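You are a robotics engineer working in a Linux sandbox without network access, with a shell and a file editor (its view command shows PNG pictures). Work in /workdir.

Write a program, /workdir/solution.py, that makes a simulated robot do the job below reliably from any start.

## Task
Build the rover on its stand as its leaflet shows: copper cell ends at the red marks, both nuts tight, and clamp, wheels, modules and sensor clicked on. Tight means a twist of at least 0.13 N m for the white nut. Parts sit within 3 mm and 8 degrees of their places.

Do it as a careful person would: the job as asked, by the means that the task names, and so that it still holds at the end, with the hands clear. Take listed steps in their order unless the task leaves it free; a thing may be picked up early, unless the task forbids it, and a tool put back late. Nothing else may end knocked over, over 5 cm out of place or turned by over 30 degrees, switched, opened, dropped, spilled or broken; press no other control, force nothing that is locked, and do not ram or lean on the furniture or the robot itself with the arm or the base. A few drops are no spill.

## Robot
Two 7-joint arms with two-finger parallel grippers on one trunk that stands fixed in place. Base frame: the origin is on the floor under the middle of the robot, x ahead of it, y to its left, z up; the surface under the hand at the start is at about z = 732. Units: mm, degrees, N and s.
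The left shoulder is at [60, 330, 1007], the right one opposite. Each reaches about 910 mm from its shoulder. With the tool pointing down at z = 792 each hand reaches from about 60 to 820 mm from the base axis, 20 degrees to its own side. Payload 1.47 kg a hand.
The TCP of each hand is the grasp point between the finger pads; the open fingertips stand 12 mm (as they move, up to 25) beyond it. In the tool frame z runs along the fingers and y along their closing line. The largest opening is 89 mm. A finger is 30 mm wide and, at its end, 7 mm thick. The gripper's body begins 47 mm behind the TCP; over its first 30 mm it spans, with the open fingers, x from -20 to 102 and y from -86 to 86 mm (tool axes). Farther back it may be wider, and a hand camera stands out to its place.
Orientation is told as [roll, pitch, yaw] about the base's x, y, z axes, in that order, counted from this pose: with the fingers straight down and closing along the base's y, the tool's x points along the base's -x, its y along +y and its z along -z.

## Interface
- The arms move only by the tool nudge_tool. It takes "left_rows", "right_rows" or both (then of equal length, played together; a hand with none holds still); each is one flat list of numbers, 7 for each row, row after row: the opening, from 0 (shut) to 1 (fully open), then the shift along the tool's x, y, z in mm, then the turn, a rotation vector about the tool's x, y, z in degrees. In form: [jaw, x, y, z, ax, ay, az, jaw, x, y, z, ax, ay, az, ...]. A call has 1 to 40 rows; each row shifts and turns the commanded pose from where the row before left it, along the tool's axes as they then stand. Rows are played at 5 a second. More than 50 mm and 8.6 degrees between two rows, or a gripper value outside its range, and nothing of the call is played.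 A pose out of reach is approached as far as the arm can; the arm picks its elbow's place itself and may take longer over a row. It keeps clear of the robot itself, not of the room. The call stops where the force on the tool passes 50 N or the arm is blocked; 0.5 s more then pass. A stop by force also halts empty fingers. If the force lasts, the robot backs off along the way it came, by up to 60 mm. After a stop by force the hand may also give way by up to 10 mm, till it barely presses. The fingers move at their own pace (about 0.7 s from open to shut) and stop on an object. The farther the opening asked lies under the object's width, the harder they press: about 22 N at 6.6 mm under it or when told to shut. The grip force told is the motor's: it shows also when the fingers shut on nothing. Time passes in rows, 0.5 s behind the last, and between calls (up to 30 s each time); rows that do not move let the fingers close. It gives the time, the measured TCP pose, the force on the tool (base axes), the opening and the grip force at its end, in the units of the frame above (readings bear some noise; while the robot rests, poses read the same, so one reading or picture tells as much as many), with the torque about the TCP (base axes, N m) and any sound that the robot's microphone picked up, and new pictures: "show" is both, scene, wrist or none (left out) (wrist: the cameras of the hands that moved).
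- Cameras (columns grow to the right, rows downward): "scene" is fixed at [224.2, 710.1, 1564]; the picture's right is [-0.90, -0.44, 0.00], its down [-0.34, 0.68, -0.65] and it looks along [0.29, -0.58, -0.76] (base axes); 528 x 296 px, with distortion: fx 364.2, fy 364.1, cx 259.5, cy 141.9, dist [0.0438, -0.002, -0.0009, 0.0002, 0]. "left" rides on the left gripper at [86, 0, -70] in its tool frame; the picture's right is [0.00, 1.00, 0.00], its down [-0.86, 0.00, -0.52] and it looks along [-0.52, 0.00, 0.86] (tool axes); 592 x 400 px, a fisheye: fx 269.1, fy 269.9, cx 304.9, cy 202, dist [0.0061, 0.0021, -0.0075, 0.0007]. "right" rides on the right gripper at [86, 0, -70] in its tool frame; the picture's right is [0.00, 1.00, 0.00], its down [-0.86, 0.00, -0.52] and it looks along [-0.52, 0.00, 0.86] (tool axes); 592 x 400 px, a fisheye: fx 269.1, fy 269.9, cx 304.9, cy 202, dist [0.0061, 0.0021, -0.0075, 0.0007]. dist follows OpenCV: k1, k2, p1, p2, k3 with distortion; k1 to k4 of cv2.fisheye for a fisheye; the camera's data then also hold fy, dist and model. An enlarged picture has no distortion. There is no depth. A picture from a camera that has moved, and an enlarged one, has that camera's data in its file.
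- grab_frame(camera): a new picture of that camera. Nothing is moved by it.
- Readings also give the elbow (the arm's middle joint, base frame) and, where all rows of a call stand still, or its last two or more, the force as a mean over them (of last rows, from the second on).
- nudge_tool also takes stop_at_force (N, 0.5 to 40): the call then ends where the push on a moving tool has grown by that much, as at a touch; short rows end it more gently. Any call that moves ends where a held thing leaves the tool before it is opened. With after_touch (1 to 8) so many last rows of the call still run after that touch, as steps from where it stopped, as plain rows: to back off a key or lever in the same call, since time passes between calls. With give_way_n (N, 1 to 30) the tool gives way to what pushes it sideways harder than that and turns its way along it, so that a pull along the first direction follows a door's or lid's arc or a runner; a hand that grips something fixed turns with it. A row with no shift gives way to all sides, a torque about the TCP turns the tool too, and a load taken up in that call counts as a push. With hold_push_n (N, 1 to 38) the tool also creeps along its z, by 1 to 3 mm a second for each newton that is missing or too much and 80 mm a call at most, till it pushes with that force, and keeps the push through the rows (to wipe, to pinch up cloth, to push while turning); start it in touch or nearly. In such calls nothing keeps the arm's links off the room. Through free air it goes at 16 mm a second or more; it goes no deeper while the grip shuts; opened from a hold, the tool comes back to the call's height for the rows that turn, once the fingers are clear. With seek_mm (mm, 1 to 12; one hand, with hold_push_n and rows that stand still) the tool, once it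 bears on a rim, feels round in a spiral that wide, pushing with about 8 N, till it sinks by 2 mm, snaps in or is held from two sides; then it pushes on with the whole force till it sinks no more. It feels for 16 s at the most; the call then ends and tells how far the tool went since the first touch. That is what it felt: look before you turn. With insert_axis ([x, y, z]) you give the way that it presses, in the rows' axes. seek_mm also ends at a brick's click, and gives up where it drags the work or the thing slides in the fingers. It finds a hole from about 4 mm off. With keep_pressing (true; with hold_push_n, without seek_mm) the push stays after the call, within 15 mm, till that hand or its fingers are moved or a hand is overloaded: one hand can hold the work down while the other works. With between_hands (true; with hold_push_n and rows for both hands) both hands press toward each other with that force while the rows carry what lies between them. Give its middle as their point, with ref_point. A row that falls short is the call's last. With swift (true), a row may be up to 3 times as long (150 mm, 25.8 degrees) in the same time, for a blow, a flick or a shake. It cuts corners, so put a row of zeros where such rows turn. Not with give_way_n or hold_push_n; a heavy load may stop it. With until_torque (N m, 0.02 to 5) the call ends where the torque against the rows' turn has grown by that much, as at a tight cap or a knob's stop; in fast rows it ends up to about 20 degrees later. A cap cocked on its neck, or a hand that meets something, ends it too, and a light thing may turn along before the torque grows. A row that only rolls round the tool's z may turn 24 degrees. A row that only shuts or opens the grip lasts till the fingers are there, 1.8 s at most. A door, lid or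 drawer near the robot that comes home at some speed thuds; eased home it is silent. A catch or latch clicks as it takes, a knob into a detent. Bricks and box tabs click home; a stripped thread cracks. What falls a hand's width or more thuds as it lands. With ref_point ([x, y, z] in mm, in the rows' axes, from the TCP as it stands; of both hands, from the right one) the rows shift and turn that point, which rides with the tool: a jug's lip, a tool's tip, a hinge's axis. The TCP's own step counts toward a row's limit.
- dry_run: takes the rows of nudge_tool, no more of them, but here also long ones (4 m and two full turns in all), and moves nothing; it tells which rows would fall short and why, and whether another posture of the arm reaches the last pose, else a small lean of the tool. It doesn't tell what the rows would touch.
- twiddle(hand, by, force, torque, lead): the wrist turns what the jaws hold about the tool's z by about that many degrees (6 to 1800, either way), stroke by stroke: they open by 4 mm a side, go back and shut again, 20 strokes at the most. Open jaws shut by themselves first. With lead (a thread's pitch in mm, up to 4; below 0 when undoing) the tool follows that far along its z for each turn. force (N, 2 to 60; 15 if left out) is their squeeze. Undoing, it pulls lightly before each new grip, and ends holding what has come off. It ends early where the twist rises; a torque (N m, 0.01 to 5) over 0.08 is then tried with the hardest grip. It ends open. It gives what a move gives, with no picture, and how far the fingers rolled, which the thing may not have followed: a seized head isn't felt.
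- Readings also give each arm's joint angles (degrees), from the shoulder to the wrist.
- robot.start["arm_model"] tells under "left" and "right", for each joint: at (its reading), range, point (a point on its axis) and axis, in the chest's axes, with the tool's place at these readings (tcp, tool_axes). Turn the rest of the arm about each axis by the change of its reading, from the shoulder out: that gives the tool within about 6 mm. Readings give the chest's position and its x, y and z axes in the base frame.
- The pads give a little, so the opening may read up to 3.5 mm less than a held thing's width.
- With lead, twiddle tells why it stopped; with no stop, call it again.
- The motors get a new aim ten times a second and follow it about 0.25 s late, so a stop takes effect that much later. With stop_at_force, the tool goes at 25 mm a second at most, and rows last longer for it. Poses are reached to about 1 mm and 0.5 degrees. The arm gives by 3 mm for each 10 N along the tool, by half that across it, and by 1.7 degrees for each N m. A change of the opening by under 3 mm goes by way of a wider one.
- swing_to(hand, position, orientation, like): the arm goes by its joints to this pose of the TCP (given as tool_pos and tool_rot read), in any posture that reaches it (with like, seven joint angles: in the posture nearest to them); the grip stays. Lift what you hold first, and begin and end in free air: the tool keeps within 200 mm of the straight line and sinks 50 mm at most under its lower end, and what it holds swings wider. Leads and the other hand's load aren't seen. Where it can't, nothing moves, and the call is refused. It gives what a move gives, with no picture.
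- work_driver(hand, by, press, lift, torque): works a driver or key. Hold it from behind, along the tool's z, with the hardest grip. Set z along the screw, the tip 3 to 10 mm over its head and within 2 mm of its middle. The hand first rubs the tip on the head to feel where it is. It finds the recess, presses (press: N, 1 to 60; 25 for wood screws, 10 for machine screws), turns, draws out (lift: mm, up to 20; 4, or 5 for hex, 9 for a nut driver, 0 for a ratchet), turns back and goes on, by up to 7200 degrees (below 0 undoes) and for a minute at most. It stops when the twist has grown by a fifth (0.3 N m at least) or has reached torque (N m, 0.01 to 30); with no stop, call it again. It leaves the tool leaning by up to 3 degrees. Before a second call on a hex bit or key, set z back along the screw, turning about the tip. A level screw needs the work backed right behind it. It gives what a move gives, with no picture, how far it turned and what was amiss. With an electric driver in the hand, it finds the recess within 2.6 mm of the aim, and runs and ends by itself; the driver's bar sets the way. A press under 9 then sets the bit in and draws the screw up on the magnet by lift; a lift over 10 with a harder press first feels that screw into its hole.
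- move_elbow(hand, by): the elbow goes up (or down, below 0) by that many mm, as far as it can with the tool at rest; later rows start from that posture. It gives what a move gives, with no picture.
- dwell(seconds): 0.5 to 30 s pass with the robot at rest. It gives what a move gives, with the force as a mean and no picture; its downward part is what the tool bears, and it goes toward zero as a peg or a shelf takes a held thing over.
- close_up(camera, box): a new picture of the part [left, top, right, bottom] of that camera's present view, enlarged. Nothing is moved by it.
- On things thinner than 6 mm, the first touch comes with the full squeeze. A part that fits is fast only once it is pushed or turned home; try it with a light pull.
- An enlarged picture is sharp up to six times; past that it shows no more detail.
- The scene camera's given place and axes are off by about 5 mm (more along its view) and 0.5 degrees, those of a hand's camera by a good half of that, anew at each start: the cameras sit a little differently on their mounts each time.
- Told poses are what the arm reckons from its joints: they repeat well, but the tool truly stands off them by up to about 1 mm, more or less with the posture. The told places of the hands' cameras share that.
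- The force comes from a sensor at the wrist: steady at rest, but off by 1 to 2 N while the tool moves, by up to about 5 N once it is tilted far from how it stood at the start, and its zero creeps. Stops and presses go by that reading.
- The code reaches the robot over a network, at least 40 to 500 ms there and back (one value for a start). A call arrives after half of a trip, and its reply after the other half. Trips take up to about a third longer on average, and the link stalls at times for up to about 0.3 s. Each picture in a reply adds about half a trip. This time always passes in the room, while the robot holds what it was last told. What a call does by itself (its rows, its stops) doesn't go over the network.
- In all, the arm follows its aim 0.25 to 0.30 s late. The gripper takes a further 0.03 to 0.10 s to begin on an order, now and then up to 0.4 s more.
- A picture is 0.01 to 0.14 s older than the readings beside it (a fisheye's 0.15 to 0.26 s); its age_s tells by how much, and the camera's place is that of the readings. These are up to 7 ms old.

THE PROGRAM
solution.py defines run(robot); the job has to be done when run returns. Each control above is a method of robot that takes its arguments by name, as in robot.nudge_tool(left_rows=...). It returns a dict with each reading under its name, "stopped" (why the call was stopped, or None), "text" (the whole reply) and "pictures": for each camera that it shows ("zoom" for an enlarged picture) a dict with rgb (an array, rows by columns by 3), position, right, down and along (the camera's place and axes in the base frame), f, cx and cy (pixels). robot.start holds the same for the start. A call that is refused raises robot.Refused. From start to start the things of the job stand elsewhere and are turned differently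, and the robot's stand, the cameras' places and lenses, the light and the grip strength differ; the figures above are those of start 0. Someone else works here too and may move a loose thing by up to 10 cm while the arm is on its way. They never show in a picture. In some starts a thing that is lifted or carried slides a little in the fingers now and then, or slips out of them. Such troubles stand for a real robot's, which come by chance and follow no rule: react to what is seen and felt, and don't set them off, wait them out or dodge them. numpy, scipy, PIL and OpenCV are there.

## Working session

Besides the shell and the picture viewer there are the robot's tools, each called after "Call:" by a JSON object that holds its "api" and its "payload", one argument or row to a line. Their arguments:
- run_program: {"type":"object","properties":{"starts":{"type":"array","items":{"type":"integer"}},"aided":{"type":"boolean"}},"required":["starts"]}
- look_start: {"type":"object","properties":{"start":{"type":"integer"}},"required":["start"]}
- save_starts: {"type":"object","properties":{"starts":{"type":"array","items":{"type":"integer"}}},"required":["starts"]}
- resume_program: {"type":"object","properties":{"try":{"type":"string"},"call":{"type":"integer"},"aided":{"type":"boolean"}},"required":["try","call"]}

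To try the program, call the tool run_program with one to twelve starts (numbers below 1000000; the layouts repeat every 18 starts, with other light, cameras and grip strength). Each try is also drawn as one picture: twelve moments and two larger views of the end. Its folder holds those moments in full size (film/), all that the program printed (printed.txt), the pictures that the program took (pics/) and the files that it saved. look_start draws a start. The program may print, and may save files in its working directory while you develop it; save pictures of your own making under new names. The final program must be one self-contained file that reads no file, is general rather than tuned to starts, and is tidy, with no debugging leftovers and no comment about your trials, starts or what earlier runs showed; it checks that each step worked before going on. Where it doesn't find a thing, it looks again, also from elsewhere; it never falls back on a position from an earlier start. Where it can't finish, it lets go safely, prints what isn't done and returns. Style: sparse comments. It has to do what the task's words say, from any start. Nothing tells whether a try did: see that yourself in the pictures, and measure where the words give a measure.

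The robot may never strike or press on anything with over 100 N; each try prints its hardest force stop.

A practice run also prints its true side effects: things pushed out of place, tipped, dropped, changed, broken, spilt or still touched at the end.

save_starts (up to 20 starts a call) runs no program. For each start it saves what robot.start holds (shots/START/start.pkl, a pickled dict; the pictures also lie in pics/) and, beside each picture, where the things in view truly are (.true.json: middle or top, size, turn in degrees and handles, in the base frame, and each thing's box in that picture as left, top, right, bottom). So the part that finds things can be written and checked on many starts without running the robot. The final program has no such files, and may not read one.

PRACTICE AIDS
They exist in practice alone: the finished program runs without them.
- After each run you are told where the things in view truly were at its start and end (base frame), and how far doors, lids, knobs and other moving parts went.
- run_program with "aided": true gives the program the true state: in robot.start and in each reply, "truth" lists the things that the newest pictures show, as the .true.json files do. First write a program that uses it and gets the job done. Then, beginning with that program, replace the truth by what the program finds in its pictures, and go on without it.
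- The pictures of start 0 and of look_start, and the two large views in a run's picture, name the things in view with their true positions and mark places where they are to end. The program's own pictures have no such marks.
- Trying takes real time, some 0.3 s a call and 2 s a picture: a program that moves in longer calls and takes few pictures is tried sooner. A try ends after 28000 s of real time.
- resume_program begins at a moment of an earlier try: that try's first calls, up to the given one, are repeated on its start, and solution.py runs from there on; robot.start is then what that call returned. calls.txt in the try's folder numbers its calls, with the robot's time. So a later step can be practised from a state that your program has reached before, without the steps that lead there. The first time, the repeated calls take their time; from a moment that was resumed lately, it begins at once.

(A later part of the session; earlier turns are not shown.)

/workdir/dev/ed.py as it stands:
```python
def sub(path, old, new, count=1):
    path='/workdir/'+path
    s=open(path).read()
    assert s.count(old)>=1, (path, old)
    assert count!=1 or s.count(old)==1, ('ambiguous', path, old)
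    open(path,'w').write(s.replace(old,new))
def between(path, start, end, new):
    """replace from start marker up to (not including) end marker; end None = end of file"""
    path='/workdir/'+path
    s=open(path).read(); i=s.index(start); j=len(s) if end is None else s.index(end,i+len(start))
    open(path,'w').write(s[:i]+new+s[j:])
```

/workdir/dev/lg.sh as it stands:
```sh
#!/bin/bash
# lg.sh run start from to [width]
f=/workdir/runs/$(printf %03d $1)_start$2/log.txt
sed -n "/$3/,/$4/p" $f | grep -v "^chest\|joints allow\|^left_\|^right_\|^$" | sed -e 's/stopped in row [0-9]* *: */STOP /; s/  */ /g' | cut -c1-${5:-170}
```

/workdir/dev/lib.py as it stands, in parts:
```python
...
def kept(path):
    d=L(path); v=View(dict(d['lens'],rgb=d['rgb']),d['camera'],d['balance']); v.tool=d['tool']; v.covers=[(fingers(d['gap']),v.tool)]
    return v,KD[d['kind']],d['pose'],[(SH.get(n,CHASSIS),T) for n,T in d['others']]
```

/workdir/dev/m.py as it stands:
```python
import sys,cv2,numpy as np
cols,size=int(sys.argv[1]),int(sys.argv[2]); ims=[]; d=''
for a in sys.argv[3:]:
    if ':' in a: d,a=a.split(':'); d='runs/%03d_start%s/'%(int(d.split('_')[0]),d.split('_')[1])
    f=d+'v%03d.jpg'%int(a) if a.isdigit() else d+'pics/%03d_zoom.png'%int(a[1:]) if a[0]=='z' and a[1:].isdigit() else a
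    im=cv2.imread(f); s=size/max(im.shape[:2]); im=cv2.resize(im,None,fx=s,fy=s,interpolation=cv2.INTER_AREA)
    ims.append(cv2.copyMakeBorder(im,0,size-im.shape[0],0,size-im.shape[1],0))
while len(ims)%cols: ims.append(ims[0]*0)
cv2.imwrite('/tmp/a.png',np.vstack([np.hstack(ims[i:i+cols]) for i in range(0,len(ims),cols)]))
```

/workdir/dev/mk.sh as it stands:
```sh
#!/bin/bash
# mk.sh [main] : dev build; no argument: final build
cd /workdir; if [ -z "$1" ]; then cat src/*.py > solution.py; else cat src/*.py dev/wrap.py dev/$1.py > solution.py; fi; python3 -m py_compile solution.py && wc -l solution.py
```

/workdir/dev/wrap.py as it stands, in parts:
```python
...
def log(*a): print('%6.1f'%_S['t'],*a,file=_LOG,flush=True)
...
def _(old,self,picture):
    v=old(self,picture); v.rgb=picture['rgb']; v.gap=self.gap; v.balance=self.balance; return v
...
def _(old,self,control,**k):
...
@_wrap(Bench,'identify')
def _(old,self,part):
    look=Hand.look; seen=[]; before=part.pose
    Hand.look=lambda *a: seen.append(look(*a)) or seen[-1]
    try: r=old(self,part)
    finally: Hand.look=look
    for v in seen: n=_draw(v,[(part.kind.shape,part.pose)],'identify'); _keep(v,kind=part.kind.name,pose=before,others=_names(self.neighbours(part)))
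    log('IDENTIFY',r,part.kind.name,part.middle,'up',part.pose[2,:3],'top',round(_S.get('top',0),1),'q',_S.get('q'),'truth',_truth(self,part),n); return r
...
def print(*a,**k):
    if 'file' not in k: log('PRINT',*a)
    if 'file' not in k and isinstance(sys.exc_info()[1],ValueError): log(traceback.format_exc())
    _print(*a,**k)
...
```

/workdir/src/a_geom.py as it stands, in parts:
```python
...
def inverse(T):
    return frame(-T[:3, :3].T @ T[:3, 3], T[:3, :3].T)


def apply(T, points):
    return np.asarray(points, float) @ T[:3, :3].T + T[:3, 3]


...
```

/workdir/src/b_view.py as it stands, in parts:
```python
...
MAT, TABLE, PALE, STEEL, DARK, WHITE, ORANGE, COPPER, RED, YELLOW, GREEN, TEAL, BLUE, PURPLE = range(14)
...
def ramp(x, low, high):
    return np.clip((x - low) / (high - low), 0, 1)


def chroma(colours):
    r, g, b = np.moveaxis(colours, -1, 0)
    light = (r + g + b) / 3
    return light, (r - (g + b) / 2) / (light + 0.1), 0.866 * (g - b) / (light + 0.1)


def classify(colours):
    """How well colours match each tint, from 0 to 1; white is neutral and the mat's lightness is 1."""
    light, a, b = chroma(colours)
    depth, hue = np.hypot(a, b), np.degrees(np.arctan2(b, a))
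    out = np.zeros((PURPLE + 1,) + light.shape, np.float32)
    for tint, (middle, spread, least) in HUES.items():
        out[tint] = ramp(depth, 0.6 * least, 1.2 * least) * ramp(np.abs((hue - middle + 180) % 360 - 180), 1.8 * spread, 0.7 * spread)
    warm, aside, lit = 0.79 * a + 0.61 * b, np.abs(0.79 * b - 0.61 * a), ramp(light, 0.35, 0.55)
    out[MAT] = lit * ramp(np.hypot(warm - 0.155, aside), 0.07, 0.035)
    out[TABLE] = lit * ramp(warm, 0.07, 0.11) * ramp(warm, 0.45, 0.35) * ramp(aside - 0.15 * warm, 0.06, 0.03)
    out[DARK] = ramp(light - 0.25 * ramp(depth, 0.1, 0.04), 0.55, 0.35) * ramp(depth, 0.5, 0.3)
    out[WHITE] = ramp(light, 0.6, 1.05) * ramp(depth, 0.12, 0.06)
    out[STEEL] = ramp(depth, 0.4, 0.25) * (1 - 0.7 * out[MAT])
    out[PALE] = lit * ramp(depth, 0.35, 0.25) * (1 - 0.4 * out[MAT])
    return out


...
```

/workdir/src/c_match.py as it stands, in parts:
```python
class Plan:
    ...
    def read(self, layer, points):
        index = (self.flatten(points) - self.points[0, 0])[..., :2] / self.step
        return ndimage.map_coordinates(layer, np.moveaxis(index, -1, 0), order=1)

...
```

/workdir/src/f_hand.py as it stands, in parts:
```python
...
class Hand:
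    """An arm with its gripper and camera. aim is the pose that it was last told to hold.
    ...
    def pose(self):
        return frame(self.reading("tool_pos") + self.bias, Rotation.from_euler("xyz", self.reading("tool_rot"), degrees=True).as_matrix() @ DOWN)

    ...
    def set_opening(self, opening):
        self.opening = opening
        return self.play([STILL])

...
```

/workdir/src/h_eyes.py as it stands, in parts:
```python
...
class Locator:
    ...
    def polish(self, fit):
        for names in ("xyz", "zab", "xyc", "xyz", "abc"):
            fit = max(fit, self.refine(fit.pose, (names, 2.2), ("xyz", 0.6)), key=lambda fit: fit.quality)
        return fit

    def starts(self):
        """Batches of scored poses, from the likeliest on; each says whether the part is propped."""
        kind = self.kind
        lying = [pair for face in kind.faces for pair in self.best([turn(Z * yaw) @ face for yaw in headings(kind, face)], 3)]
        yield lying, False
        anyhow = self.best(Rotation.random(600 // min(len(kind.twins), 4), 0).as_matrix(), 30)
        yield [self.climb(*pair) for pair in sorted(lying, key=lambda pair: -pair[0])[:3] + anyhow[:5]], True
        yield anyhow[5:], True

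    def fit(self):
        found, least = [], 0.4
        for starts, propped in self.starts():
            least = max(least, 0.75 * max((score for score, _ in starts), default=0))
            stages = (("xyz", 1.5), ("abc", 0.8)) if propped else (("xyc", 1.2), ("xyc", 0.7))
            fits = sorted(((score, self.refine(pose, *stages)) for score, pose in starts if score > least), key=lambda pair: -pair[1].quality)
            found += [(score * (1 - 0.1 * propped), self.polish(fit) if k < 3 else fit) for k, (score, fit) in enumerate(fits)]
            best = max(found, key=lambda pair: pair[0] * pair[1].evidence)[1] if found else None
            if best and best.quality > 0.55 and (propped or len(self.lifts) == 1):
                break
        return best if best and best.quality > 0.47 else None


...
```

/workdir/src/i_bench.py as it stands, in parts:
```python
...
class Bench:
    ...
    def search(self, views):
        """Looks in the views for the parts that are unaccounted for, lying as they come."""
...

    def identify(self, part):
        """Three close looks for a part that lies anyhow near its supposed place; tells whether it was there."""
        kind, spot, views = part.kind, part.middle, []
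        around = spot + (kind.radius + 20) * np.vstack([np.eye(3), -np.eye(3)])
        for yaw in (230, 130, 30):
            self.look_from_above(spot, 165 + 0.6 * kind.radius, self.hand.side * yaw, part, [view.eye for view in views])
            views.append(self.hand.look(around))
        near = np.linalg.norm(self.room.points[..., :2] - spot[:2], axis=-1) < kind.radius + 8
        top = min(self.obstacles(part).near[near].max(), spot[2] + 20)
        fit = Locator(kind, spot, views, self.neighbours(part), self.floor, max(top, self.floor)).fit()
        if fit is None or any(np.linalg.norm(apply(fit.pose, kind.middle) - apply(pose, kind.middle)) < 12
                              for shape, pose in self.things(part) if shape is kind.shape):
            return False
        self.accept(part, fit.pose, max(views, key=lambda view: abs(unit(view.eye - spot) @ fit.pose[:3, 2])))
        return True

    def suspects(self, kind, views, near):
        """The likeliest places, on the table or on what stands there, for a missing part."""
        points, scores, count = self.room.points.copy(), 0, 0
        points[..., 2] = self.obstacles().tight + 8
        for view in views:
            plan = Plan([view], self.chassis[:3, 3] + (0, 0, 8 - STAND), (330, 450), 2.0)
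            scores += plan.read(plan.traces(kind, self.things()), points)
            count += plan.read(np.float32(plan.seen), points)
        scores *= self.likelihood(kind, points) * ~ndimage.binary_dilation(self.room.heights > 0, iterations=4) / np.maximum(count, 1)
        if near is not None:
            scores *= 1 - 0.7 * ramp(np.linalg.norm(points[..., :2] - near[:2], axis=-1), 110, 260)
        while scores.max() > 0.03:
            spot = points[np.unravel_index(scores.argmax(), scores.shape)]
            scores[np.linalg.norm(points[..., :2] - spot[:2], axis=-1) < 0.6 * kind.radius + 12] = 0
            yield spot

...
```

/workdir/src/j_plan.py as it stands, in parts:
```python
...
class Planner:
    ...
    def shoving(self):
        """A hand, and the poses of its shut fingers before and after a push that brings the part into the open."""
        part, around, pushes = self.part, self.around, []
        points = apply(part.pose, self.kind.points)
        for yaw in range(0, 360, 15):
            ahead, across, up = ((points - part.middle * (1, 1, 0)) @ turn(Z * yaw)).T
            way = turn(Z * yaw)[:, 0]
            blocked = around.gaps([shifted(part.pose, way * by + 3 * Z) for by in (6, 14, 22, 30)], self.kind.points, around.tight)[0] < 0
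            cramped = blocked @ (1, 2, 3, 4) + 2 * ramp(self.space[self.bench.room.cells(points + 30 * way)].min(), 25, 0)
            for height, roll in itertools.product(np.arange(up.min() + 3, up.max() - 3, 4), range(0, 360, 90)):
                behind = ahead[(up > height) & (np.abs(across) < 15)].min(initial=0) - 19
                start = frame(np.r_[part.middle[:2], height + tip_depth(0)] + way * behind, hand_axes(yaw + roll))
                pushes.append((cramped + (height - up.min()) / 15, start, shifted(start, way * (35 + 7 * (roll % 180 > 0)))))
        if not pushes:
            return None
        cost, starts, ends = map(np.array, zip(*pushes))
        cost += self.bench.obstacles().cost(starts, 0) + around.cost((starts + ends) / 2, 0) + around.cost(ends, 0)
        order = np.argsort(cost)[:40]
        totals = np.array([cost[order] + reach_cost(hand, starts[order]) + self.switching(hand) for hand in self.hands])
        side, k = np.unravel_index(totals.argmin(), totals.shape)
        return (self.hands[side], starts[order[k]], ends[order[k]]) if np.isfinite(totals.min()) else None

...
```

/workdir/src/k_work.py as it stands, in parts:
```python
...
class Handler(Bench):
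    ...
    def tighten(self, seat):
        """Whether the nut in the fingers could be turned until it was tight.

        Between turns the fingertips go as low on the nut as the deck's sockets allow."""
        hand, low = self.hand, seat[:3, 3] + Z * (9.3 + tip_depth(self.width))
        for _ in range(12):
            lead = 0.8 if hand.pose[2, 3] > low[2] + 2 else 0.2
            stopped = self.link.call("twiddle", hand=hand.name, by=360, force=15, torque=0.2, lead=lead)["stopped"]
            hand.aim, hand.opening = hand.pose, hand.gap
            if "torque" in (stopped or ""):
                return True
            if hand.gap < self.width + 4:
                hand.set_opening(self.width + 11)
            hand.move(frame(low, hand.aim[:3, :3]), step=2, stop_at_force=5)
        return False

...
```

View /tmp/a.png

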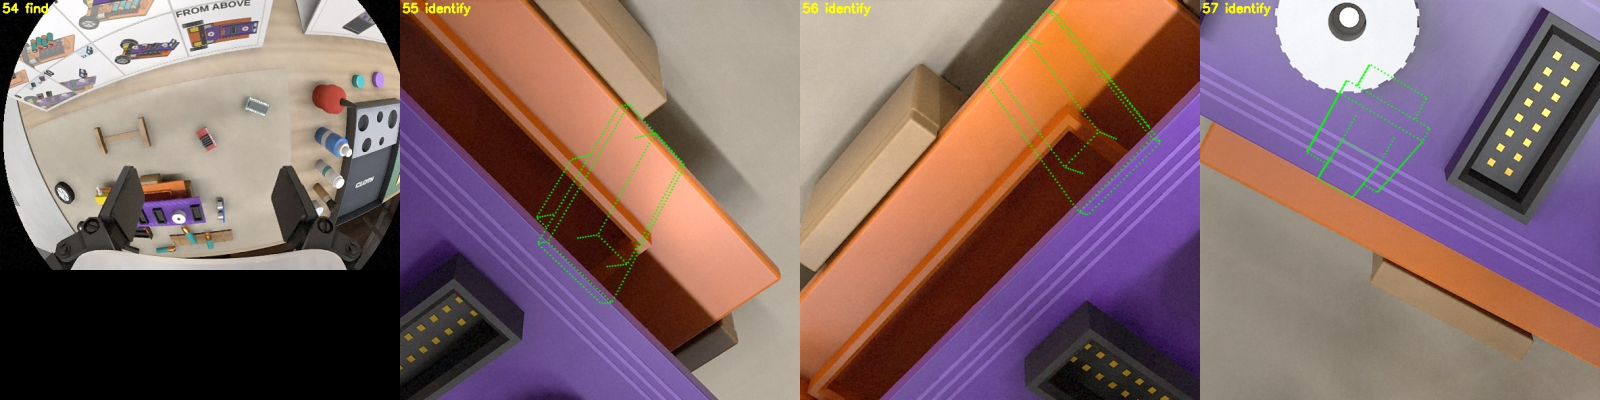

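```bash
cd /workdir && cat > /tmp/c.py <<'EOF'
exec(open('/workdir/dev/lib.py').read())
import re
for f in ['runs/019_start40/v054.pkl','runs/019_start40/v055.pkl','runs/019_start40/v056.pkl','runs/019_start40/v069.pkl','runs/019_start40/v070.pkl']+[ '%s/v%03d.pkl'%(d,int(re.search(r'v(\d+)$',l.strip())[1])) for d in glob.glob('runs/01[78]*') for l in open(d+'/log.txt') if ('IDENTIFY True driver' in l or 'inspect driver' in l)][:22]:
    v=kept(f)[0]; t=classify(v.image)[RED]; light=chroma(v.image)[0]
    m=t>0.6
    print(f,m.sum(),np.percentile(light[m],[5,25,50,75]) if m.any() else '')
EOF
python3 /tmp/c.py; cat dev/t25.py
```

```text
runs/019_start40/v054.pkl 3589 [0.04 0.14 0.39 0.54]
runs/019_start40/v055.pkl 48566 [0.07 0.09 0.11 0.13]
runs/019_start40/v056.pkl 57245 [0.09 0.11 0.12 0.15]
runs/019_start40/v069.pkl 22344 [0.13 0.36 0.52 0.61]
runs/019_start40/v070.pkl 19844 [0.27 0.35 0.49 0.58]
runs/018_start48/v113.pkl 21154 [0.28 0.35 0.45 0.52]
runs/018_start50/v102.pkl 20456 [0.27 0.49 0.67 0.78]
runs/018_start43/v101.pkl 18682 [0.21 0.41 0.67 0.91]
runs/018_start43/v106.pkl 23001 [0.2  0.46 0.59 0.65]
runs/018_start43/v107.pkl 18907 [0.16 0.46 0.75 0.88]
runs/018_start52/v099.pkl 19700 [0.18 0.25 0.31 0.43]
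runs/017_start4/v063.pkl 20372 [0.17 0.5  0.62 0.69]
runs/017_start4/v068.pkl 23737 [0.16 0.41 0.5  0.61]
runs/017_start4/v069.pkl 21328 [0.14 0.34 0.53 0.73]
runs/017_start4/v074.pkl 10534 [0.05 0.26 0.38 0.48]
runs/017_start4/v075.pkl 15095 [0.17 0.3  0.37 0.56]
runs/017_start4/v080.pkl 18208 [0.14 0.38 0.49 0.61]
runs/017_start4/v081.pkl 11411 [0.21 0.41 0.53 0.59]
runs/017_start4/v086.pkl 23109 [0.26 0.46 0.57 0.62]
runs/017_start4/v087.pkl 19796 [0.14 0.48 0.63 0.86]
runs/017_start12/v051.pkl 20388 [0.13 0.42 0.64 0.85]
runs/017_start12/v056.pkl 11341 [0.14 0.45 0.52 0.63]
runs/017_start12/v057.pkl 19555 [0.14 0.35 0.47 0.53]
runs/017_start12/v062.pkl 23345 [0.18 0.41 0.48 0.55]
runs/017_start12/v063.pkl 20235 [0.14 0.43 0.59 0.82]
runs/017_start11/v079.pkl 20913 [0.25 0.4  0.48 0.54]
runs/017_start11/v084.pkl 23202 [0.25 0.61 0.69 0.81]
exec(open('/workdir/dev/lib.py').read())
import re
# offline: Locator on stored IDENTIFY views.  args: dir[:last view number] ... ; env TOP
ims=[]
for a in sys.argv[1:]:
    d='runs/'+a.split(':')[0]
    for l in open(d+'/log.txt'):
        if 'IDENTIFY' not in l: continue
        n=int(re.search(r'v(\d+)',l)[1])
        if ':' in a and str(n) not in a.split(':')[1].split(','): continue
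        old=d<'runs/017'; got=[kept(d+'/v%03d.pkl'%k) for k in range(n-(1 if old else 2),n+1)]; views=[g[0] for g in got]; _,kind,pose,others=got[0]
        floor=others[0][1][2,3]-26; spot=apply(pose,kind.middle); m=re.search(r'top ([\d.]+)',l); top=float(m[1]) if m else floor+float(os.environ.get('TOP',0))
        t=time.time(); loc=Locator(kind,spot,views,others,floor,top); fit=loc.fit()
        print(a[:11],n,l.split()[2],kind.name,*((apply(fit.pose,kind.middle),fit.pose[2,:3],'q %.2f'%fit.quality) if fit else [None]),re.findall(r'q [\d.]+|truth.*\]',l),'%.1fs'%(time.time()-t))
        ims+=[label(draw(v,[(kind.shape,fit.pose)] if fit else [],size=260),n) for v in views]
montage(ims,6)
```

```bash
cd /workdir && cat > /tmp/e.py <<'EOF'
exec(open('/workdir/dev/ed.py').read())
sub('src/b_view.py','''    warm, aside, lit =''','''    out[RED] *= ramp(light, 0.12, 0.24)
    warm, aside, lit =''')
sub('src/h_eyes.py','''    def starts(self):
''','''    def buried(self, pose):
        """Whether the part would cut deep into something else."""
        points, inside = apply(pose, self.kind.points), False
        for shape, other in self.others:
            local = apply(inverse(other), points)
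            for lo, hi, tint in shape.boxes:
                inside |= ((local > lo) & (local < hi)).all(1) & (tint != TABLE)
        return np.mean(inside) > 0.12

    def starts(self):
''')
sub('src/h_eyes.py','''            found += [(score * (1 - 0.1 * propped), self.polish(fit) if k < 3 else fit) for k, (score, fit) in enumerate(fits)]
''','''            fits = [(score, self.polish(fit) if k < 3 else fit) for k, (score, fit) in enumerate(fits)]
            found += [(score * (1 - 0.1 * propped), fit) for score, fit in fits if not self.buried(fit.pose)]
''')
sub('src/i_bench.py','''            scores *= 1 - 0.7 * ramp(np.linalg.norm(points[..., :2] - near[:2], axis=-1), 110, 260)
''','''            scores *= np.interp(np.linalg.norm(points[..., :2] - near[:2], axis=-1), (30, 110, 260), (1.3, 1, 0.3))
''')
sub('src/k_work.py','''                hand.set_opening(self.width + 11)
''','''                hand.set_opening(self.width + 11)
                low = low - 0.4 * Z
''')
sub('src/j_plan.py','np.arange(up.min() + 3, up.max() - 3, 4)','np.arange(up.min() + 4.5, up.max() - 2, 4)')
EOF
python3 /tmp/e.py; (timeout 570 python3 dev/t25.py 019_start40 017_start4 018_start48 > /tmp/o1.txt 2>&1 &) ; timeout 570 python3 dev/t25.py 017_start11 017_start12 > /tmp/o2.txt 2>&1; sleep 45; cat /tmp/o1.txt /tmp/o2.txt | cut -c1-170
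```

```text
017_start11 9 True motor [627.49 212.03 754.98] [ 0.47 -0.58 -0.67] q 0.62 ['q 0.62', 'truth [628. 212. 754.]'] 32.5s
017_start11 16 True clamp [662.44 300.62 737.45] [ 0. -0.  1.] q 0.64 ['q 0.64', 'truth [663. 301. 736.]'] 3.5s
017_start11 31 True holder [492.93 223.55 740.18] [ 0. -0.  1.] q 0.66 ['q 0.66', 'truth [493. 224. 739.]'] 32.1s
017_start11 37 False holder [600.16  65.96 768.16] [-0.06 -0.    1.  ] q 0.65 ['q 0.00', 'truth [601.  66. 767.]'] 28.9s
017_start11 40 True holder [600.36  66.23 768.32] [-0.06 -0.01  1.  ] q 0.70 ['q 0.66', 'truth [601.  66. 767.]'] 24.2s
017_start11 53 True cell [483.15 -20.7  744.94] [-0.   -0.01  1.  ] q 0.72 ['q 0.72', 'truth [483. -20. 744.]'] 12.9s
017_start11 72 True nut [502.01 -39.64 739.93] [ 0.01 -0.01  1.  ] q 0.72 ['q 0.72', 'truth [502. -39. 739.]'] 19.0s
017_start11 84 True driver [615.96 -49.18 743.07] [-0. -0.  1.] q 0.68 ['q 0.68', 'truth [614. -49. 742.]'] 25.6s
017_start11 90 True driver [601.48 -99.34 742.93] [-0. -0.  1.] q 0.81 ['q 0.81', 'truth [ 600. -100.  742.]'] 7.8s
017_start11 96 True driver [600.33 -63.28 742.76] [-0. -0.  1.] q 0.73 ['q 0.73', 'truth [598. -64. 742.]'] 8.6s
017_start11 106 True sensor [671.08 -70.96 746.75] [ 0.01 -0.    1.  ] q 0.71 ['q 0.71', 'truth [669. -71. 746.]'] 3.7s
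017_start12 9 True motor [541.94 100.5  769.79] [-0.   -1.    0.01] q 0.60 ['q 0.60', 'truth [542. 101. 769.]'] 28.7s
017_start12 15 False holder [420.81  71.12 755.77] [ 0.44 -0.    0.9 ] q 0.57 ['q 0.00', 'truth [421.  72. 755.]'] 31.0s
017_start12 18 True holder [420.8   71.24 756.09] [ 0.44 -0.    0.9 ] q 0.48 ['q 0.48', 'truth [421.  72. 755.]'] 46.1s
017_start12 31 True cell [503.25  50.85 769.14] [-0. -0.  1.] q 0.72 ['q 0.71', 'truth [502.  51. 769.]'] 16.4s
017_start12 44 True nut [486.23 -19.65 792.36] [ 0.01 -0.01  1.  ] q 0.89 ['q 0.89', 'truth [485. -20. 792.]'] 14.3s
017_start12 56 True driver [602.51 -69.9  742.15] [ 0.77 -0.    0.64] q 0.70 ['q 0.70', 'truth [601. -69. 742.]'] 20.7s
017_start12 62 True driver [ 580.73 -107.62  742.34] [-0.01 -0.    1.  ] q 0.75 ['q 0.75', 'truth [ 579. -107.  742.]'] 8.8s
017_start12 72 True sensor [ 475.08 -141.95  738.66] [-1.  0.  0.] q 0.72 ['q 0.72', 'truth [ 474. -142.  738.]'] 7.7s
017_start12 78 True sensor [ 601.65 -191.35  746.23] [-0.  0.  1.] q 0.73 ['q 0.73', 'truth [ 601. -191.  746.]'] 21.7s
```

```bash
cd /workdir && sleep 20; cat /tmp/o1.txt | cut -c1-170; pgrep -fa t25
```

```text
9490 timeout 570 python3 dev/t25.py 019_start40 017_start4 018_start48
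```

```bash
cd /workdir && while pgrep -f t25.py >/dev/null; do sleep 5; done; cat /tmp/o1.txt | cut -c1-170; dev/mk.sh full
```

```text
019_start40 4 True motor [663.13 241.36 734.12] [-0.    0.02 -1.  ] q 0.68 ['q 0.68'] 10.4s
019_start40 21 True motor [621.91 250.42 749.25] [-0.01  0.    1.  ] q 0.63 ['q 0.63'] 9.8s
019_start40 57 True driver None ['q 0.51'] 5.3s
019_start40 61 False driver None ['q 0.00'] 5.3s
019_start40 64 False driver None ['q 0.00'] 5.3s
019_start40 69 True driver [603.77 -86.77 743.12] [ 0. -0.  1.] q 0.81 ['q 0.81'] 8.4s
019_start40 78 True sensor [470.74 -93.64 746.57] [-0. -0.  1.] q 0.76 ['q 0.76'] 17.3s
017_start4 6 True motor [532.38 192.99 750.05] [-0.  0.  1.] q 0.56 ['q 0.56', 'truth [531. 192. 749.]'] 27.4s
017_start4 21 True holder [438.65  54.27 762.94] [ 0.37 -0.36  0.86] q 0.50 ['q 0.50', 'truth [439.  55. 762.]'] 46.0s
017_start4 34 True cell [438.29  54.41 738.94] [ 0. -0.  1.] q 0.70 ['q 0.70', 'truth [439.  54. 739.]'] 11.6s
017_start4 53 False nut None ['q 0.00', 'truth [ 415. -131.  739.]'] 3.8s
017_start4 56 True nut [489.28 -56.21 799.78] [-0.  0.  1.] q 0.82 ['q 0.82', 'truth [490. -57. 799.]'] 19.3s
017_start4 68 True driver [608.53 -39.   742.19] [ 0.01 -0.   -1.  ] q 0.74 ['q 0.74', 'truth [609. -39. 742.]'] 21.5s
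017_start4 74 True driver [621.79 -89.71 742.67] [-0.98  0.   -0.22] q 0.76 ['q 0.76', 'truth [621. -90. 741.]'] 5.4s
017_start4 80 True driver [601.63 -87.92 741.67] [0.77 0.   0.64] q 0.74 ['q 0.74', 'truth [603. -88. 742.]'] 15.7s
017_start4 86 True driver [601.74 -89.28 742.29] [-0. -0.  1.] q 0.81 ['q 0.81', 'truth [603. -90. 742.]'] 22.2s
017_start4 96 False sensor None ['q 0.00', 'truth [449. -40. 753.]'] 33.0s
017_start4 99 True sensor [448.27 -39.78 753.42] [-0.5  -0.75 -0.44] q 0.65 ['q 0.65', 'truth [449. -40. 753.]'] 26.7s
017_start4 105 True cell [ 501.97 -127.96  739.05] [-0. -0.  1.] q 0.68 ['q 0.68', 'truth [ 503. -128.  739.]'] 14.7s
017_start4 111 True cell [602.81 -88.75 739.13] [-0. -0.  1.] q 0.66 ['q 0.66', 'truth [604. -89. 739.]'] 13.7s
017_start4 117 True nut [ 422.09 -148.99  739.03] [-0. -0.  1.] q 0.87 ['q 0.87', 'truth [ 423. -149.  739.]'] 14.0s
017_start4 121 True sensor [448.41 -39.9  752.93] [-0.49 -0.75 -0.44] q 0.77 ['q 0.77', 'truth [449. -40. 753.]'] 25.9s
017_start4 125 True sensor [448.21 -39.71 753.51] [-0.5  -0.74 -0.45] q 0.67 ['q 0.67', 'truth [449. -40. 753.]'] 26.3s
017_start4 129 True sensor [448.41 -39.53 753.09] [-0.5  -0.75 -0.44] q 0.74 ['q 0.74', 'truth [449. -40. 753.]'] 28.8s
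018_start48 9 True motor [600.37 251.78 743.46] [-0.   -1.    0.01] q 0.60 ['q 0.60'] 27.2s
018_start48 34 True deck [581.03 250.95 738.  ] [-0. -0.  1.] q 0.71 ['q 0.71'] 23.5s
018_start48 47 True holder [ 601.82 -168.37  739.05] [-0. -0.  1.] q 0.76 ['q 0.76'] 9.5s
018_start48 60 True holder [503.11  15.96 777.73] [-0.28 -0.07  0.96] q 0.63 ['q 0.63'] 28.5s
018_start48 122 True controller [ 441.31 -128.69  739.85] [ 0. -0.  1.] q 0.81 ['q 0.81'] 10.6s
2367 solution.py
```

```bash
cd /workdir && dev/lg.sh 19 40 "===== left motor" "===== deck" 170 | grep -v "^ *[0-9.]* \(confirm\|base\|lined\)"; python3 dev/m.py 4 400 19_40:1 2 3 4
```

```text
 97.8 ===== left motor #57 cpu 16 rss 338
 109.8 NOT inspected motor [609.49 265.22 749.04] up [0. 0. 1.] moved [0. 0.] [0.06, 0.06] v001
 127.2 IDENTIFY True motor [663.13 241.36 734.12] up [-0. 0.02 -1. ] top 732.5 q 0.68 11s truth None v004
 127.2 PICK #66 motor left cost 12.4 w 64 open 77 lean 0 ('to', -7, array([622., 255., 760.]))
 152.6 #71 nudge stop_=5 [662.5 241.8 758. ] F [-0.4 -0.2 0.2] gap 76.8 | 
 153.9 WAY OUT [6. 0. 0.]
 155.8 picked gap 64.0 force 25.4
 160.8 held [ 0.1 -0.14 -0.09 0.36 -0.21 -0.28] [0.6, 0.6] v006
 164.2 #77 nudge stop_=3 [625.8 257.3 767.8] F [-0.3 0. 0.1] gap 64.0 | 
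 171.1 inspect deck [622.16 53.89 746.21] up [-0.01 -0.01 1. ] moved [1. 0.9] [0.49, 0.78] v007
 176.2 inspect motor [583.5 182.5 748.95] up [0. 0. 1.] moved [1.3 0.2] [0.7, 0.66] v008
 176.2 PICK #83 motor left cost 7.6 w 64 open 77 lean -10 ('to', 65, array([601., 295., 742.]))
 183.8 #87 nudge stop_=5 [579.4 175.1 756.7] F [-0.4 0. 0.2] gap 76.8 | 
 186.7 picked gap 64.0 force 25.0
 191.4 held [-0.18 -0.17 -0.51 -0.05 0.92 -0.14] [0.66, 0.67] v010
 194.9 #94 nudge stop_=3 [601. 316.4 756.4] F [-0.3 -0.1 0.3] gap 64.0 | 
 202.1 inspect wheel [525.78 273.05 740.42] up [ 0. -0. 1.] moved [0.4 0.1] [0.88, 0.88] v011
 209.8 inspect motor [601.78 313.25 743.34] up [ 0. -1. 0.02] moved [2.4 1. ] [0.68, 0.66] v012
 209.8 PICK #100 motor left cost 1.0 w 64 open 77 lean 1 
 216.8 #104 nudge stop_=5 [600.8 305.1 760. ] F [-0.8 -0.1 0. ] gap 76.8 | 
 219.7 picked gap 64.0 force 25.6
 223.8 held [-0.08 0.16 -0.08 -0.06 0.61 0.29] [0.65, 0.65] v014
 229.5 #112 nudge stop_=5 [534.6 102.1 786.6] F [-0.2 -0.7 -0.1] gap 64.0 | 
 231.1 #113 nudge hold_=8 [534.9 101.8 786.1] F [-4.1 1.8 8.3] gap 64.0 | 
 231.1 PUSHED [-0.25 0.26 -0.52 0.04 -0.07 -0.07]
 235.4 SEATED left motor [-0.03 0.15 -0.29 1.86 -0.28 0.01] [0.67] v017
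 235.4 ===== right motor #117 cpu 38 rss 338
 239.8 NOT inspected motor [621.77 251.3 743.06] up [-0.3 -0.12 -0.95] moved [0. 0.] [0.31, 0.43] v018
 250.9 IDENTIFY True motor [621.91 250.42 749.25] up [-0.01 0. 1. ] top 732.5 q 0.63 12s truth None v021
 250.9 PICK #125 motor left cost 7.2 w 64 open 77 lean -10 ('to', 65, array([621., 287., 742.]))
 269.3 #129 nudge stop_=5 [614.6 248. 757.2] F [-0.2 0. 0.1] gap 76.8 | 
 272.2 picked gap 64.0 force 25.0
 283.1 held [ 0.09 0.18 -0.38 -0.08 1.25 0.22] [0.62, 0.52] v023
 286.4 #136 nudge stop_=3 [620.9 264. 756.8] F [ 0. -0.3 -0.6] gap 64.0 | 
 292.7 inspect motor [620.66 267.37 743.02] up [-0.02 1. -0.01] moved [3.6 1.2] [0.69, 0.64] v024
 292.7 PICK #140 motor left cost 0.0 w 18 open 31 lean -1 
 299.5 #144 nudge stop_=5 [623.4 274.6 765.6] F [-0.2 0. 0.2] gap 30.4 | 
 302.6 picked gap 18.0 force 27.9
 306.7 held [ 0.23 0.01 -0.6 -0.02 0.15 0.05] [0.66, 0.68] v026
 312.5 #152 nudge stop_=5 [469.3 99.1 792. ] F [-0.5 0.3 -0.2] gap 18.0 | 
 314.1 #153 nudge hold_=8 [469.6 98.6 791.6] F [-3. 1.6 7.3] gap 18.0 | 
 314.1 PUSHED [ 0.24 0.65 -1.18 -0.03 0.32 -0.02]
 318.4 SEATED right motor [ 0.17 0.13 -0.48 -0.37 0.11 0.35] [0.76] v029
 318.4 ===== deck #157 cpu 54 rss 338
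```

View /tmp/a.png

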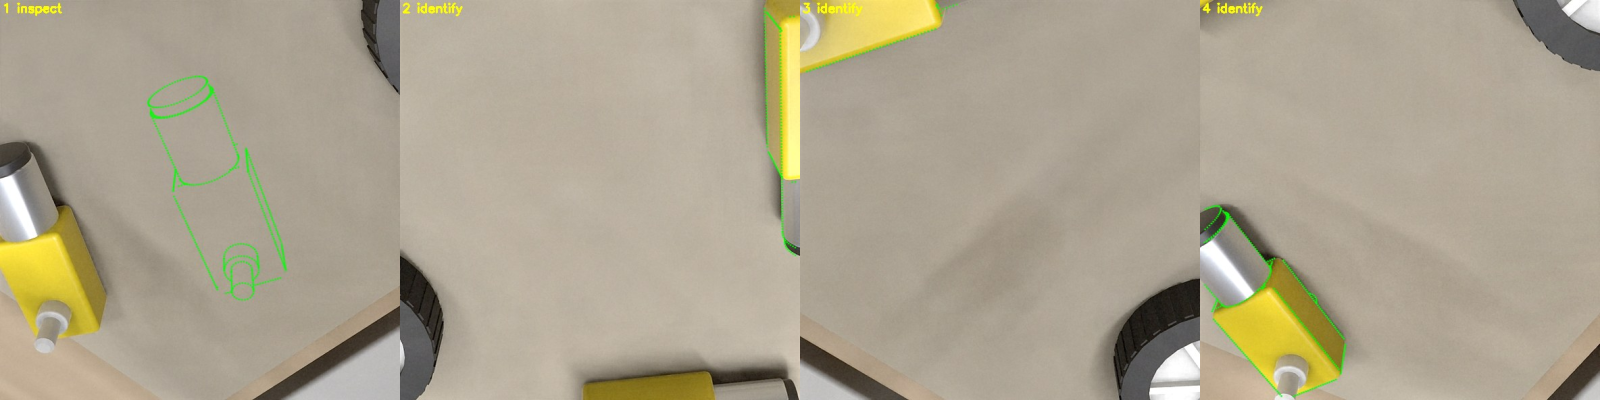

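```bash
cd /workdir && cat > /tmp/e.py <<'EOF'
exec(open('/workdir/dev/ed.py').read())
sub('src/h_eyes.py','''        return np.mean(inside) > 0.12
''','''        return np.mean(inside) > 0.12 or apply(pose, self.kind.corners)[:, 2].min() < self.floor - 4
''')
sub('src/h_eyes.py','would cut deep into something else','would cut deep into the table or something else')
sub('src/i_bench.py','def identify(self, part):','def identify(self, part, centred=False):')
sub('src/i_bench.py','''@ fit.pose[:3, 2])))
        return True
''','''@ fit.pose[:3, 2])))
        return centred or np.linalg.norm((part.middle - spot)[:2]) < 25 or self.identify(part, True)
''')
sub('dev/wrap.py','''def _(old,self,part):
    look=Hand.look; seen=[]; before=part.pose''','''def _(old,self,part,*more):
    look=Hand.look; seen=[]; before=part.pose''')
sub('dev/wrap.py','try: r=old(self,part)\n    finally: Hand.look=look','try: r=old(self,part,*more)\n    finally: Hand.look=look')
EOF
python3 /tmp/e.py; timeout 300 python3 dev/t25.py 019_start40:4,21 | cut -c1-170; dev/mk.sh full
```

```text
019_start40 4 True motor None ['q 0.68'] 35.6s
019_start40 21 True motor [621.91 250.42 749.25] [-0.01  0.    1.  ] q 0.63 ['q 0.63'] 10.9s
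2367 solution.py
```

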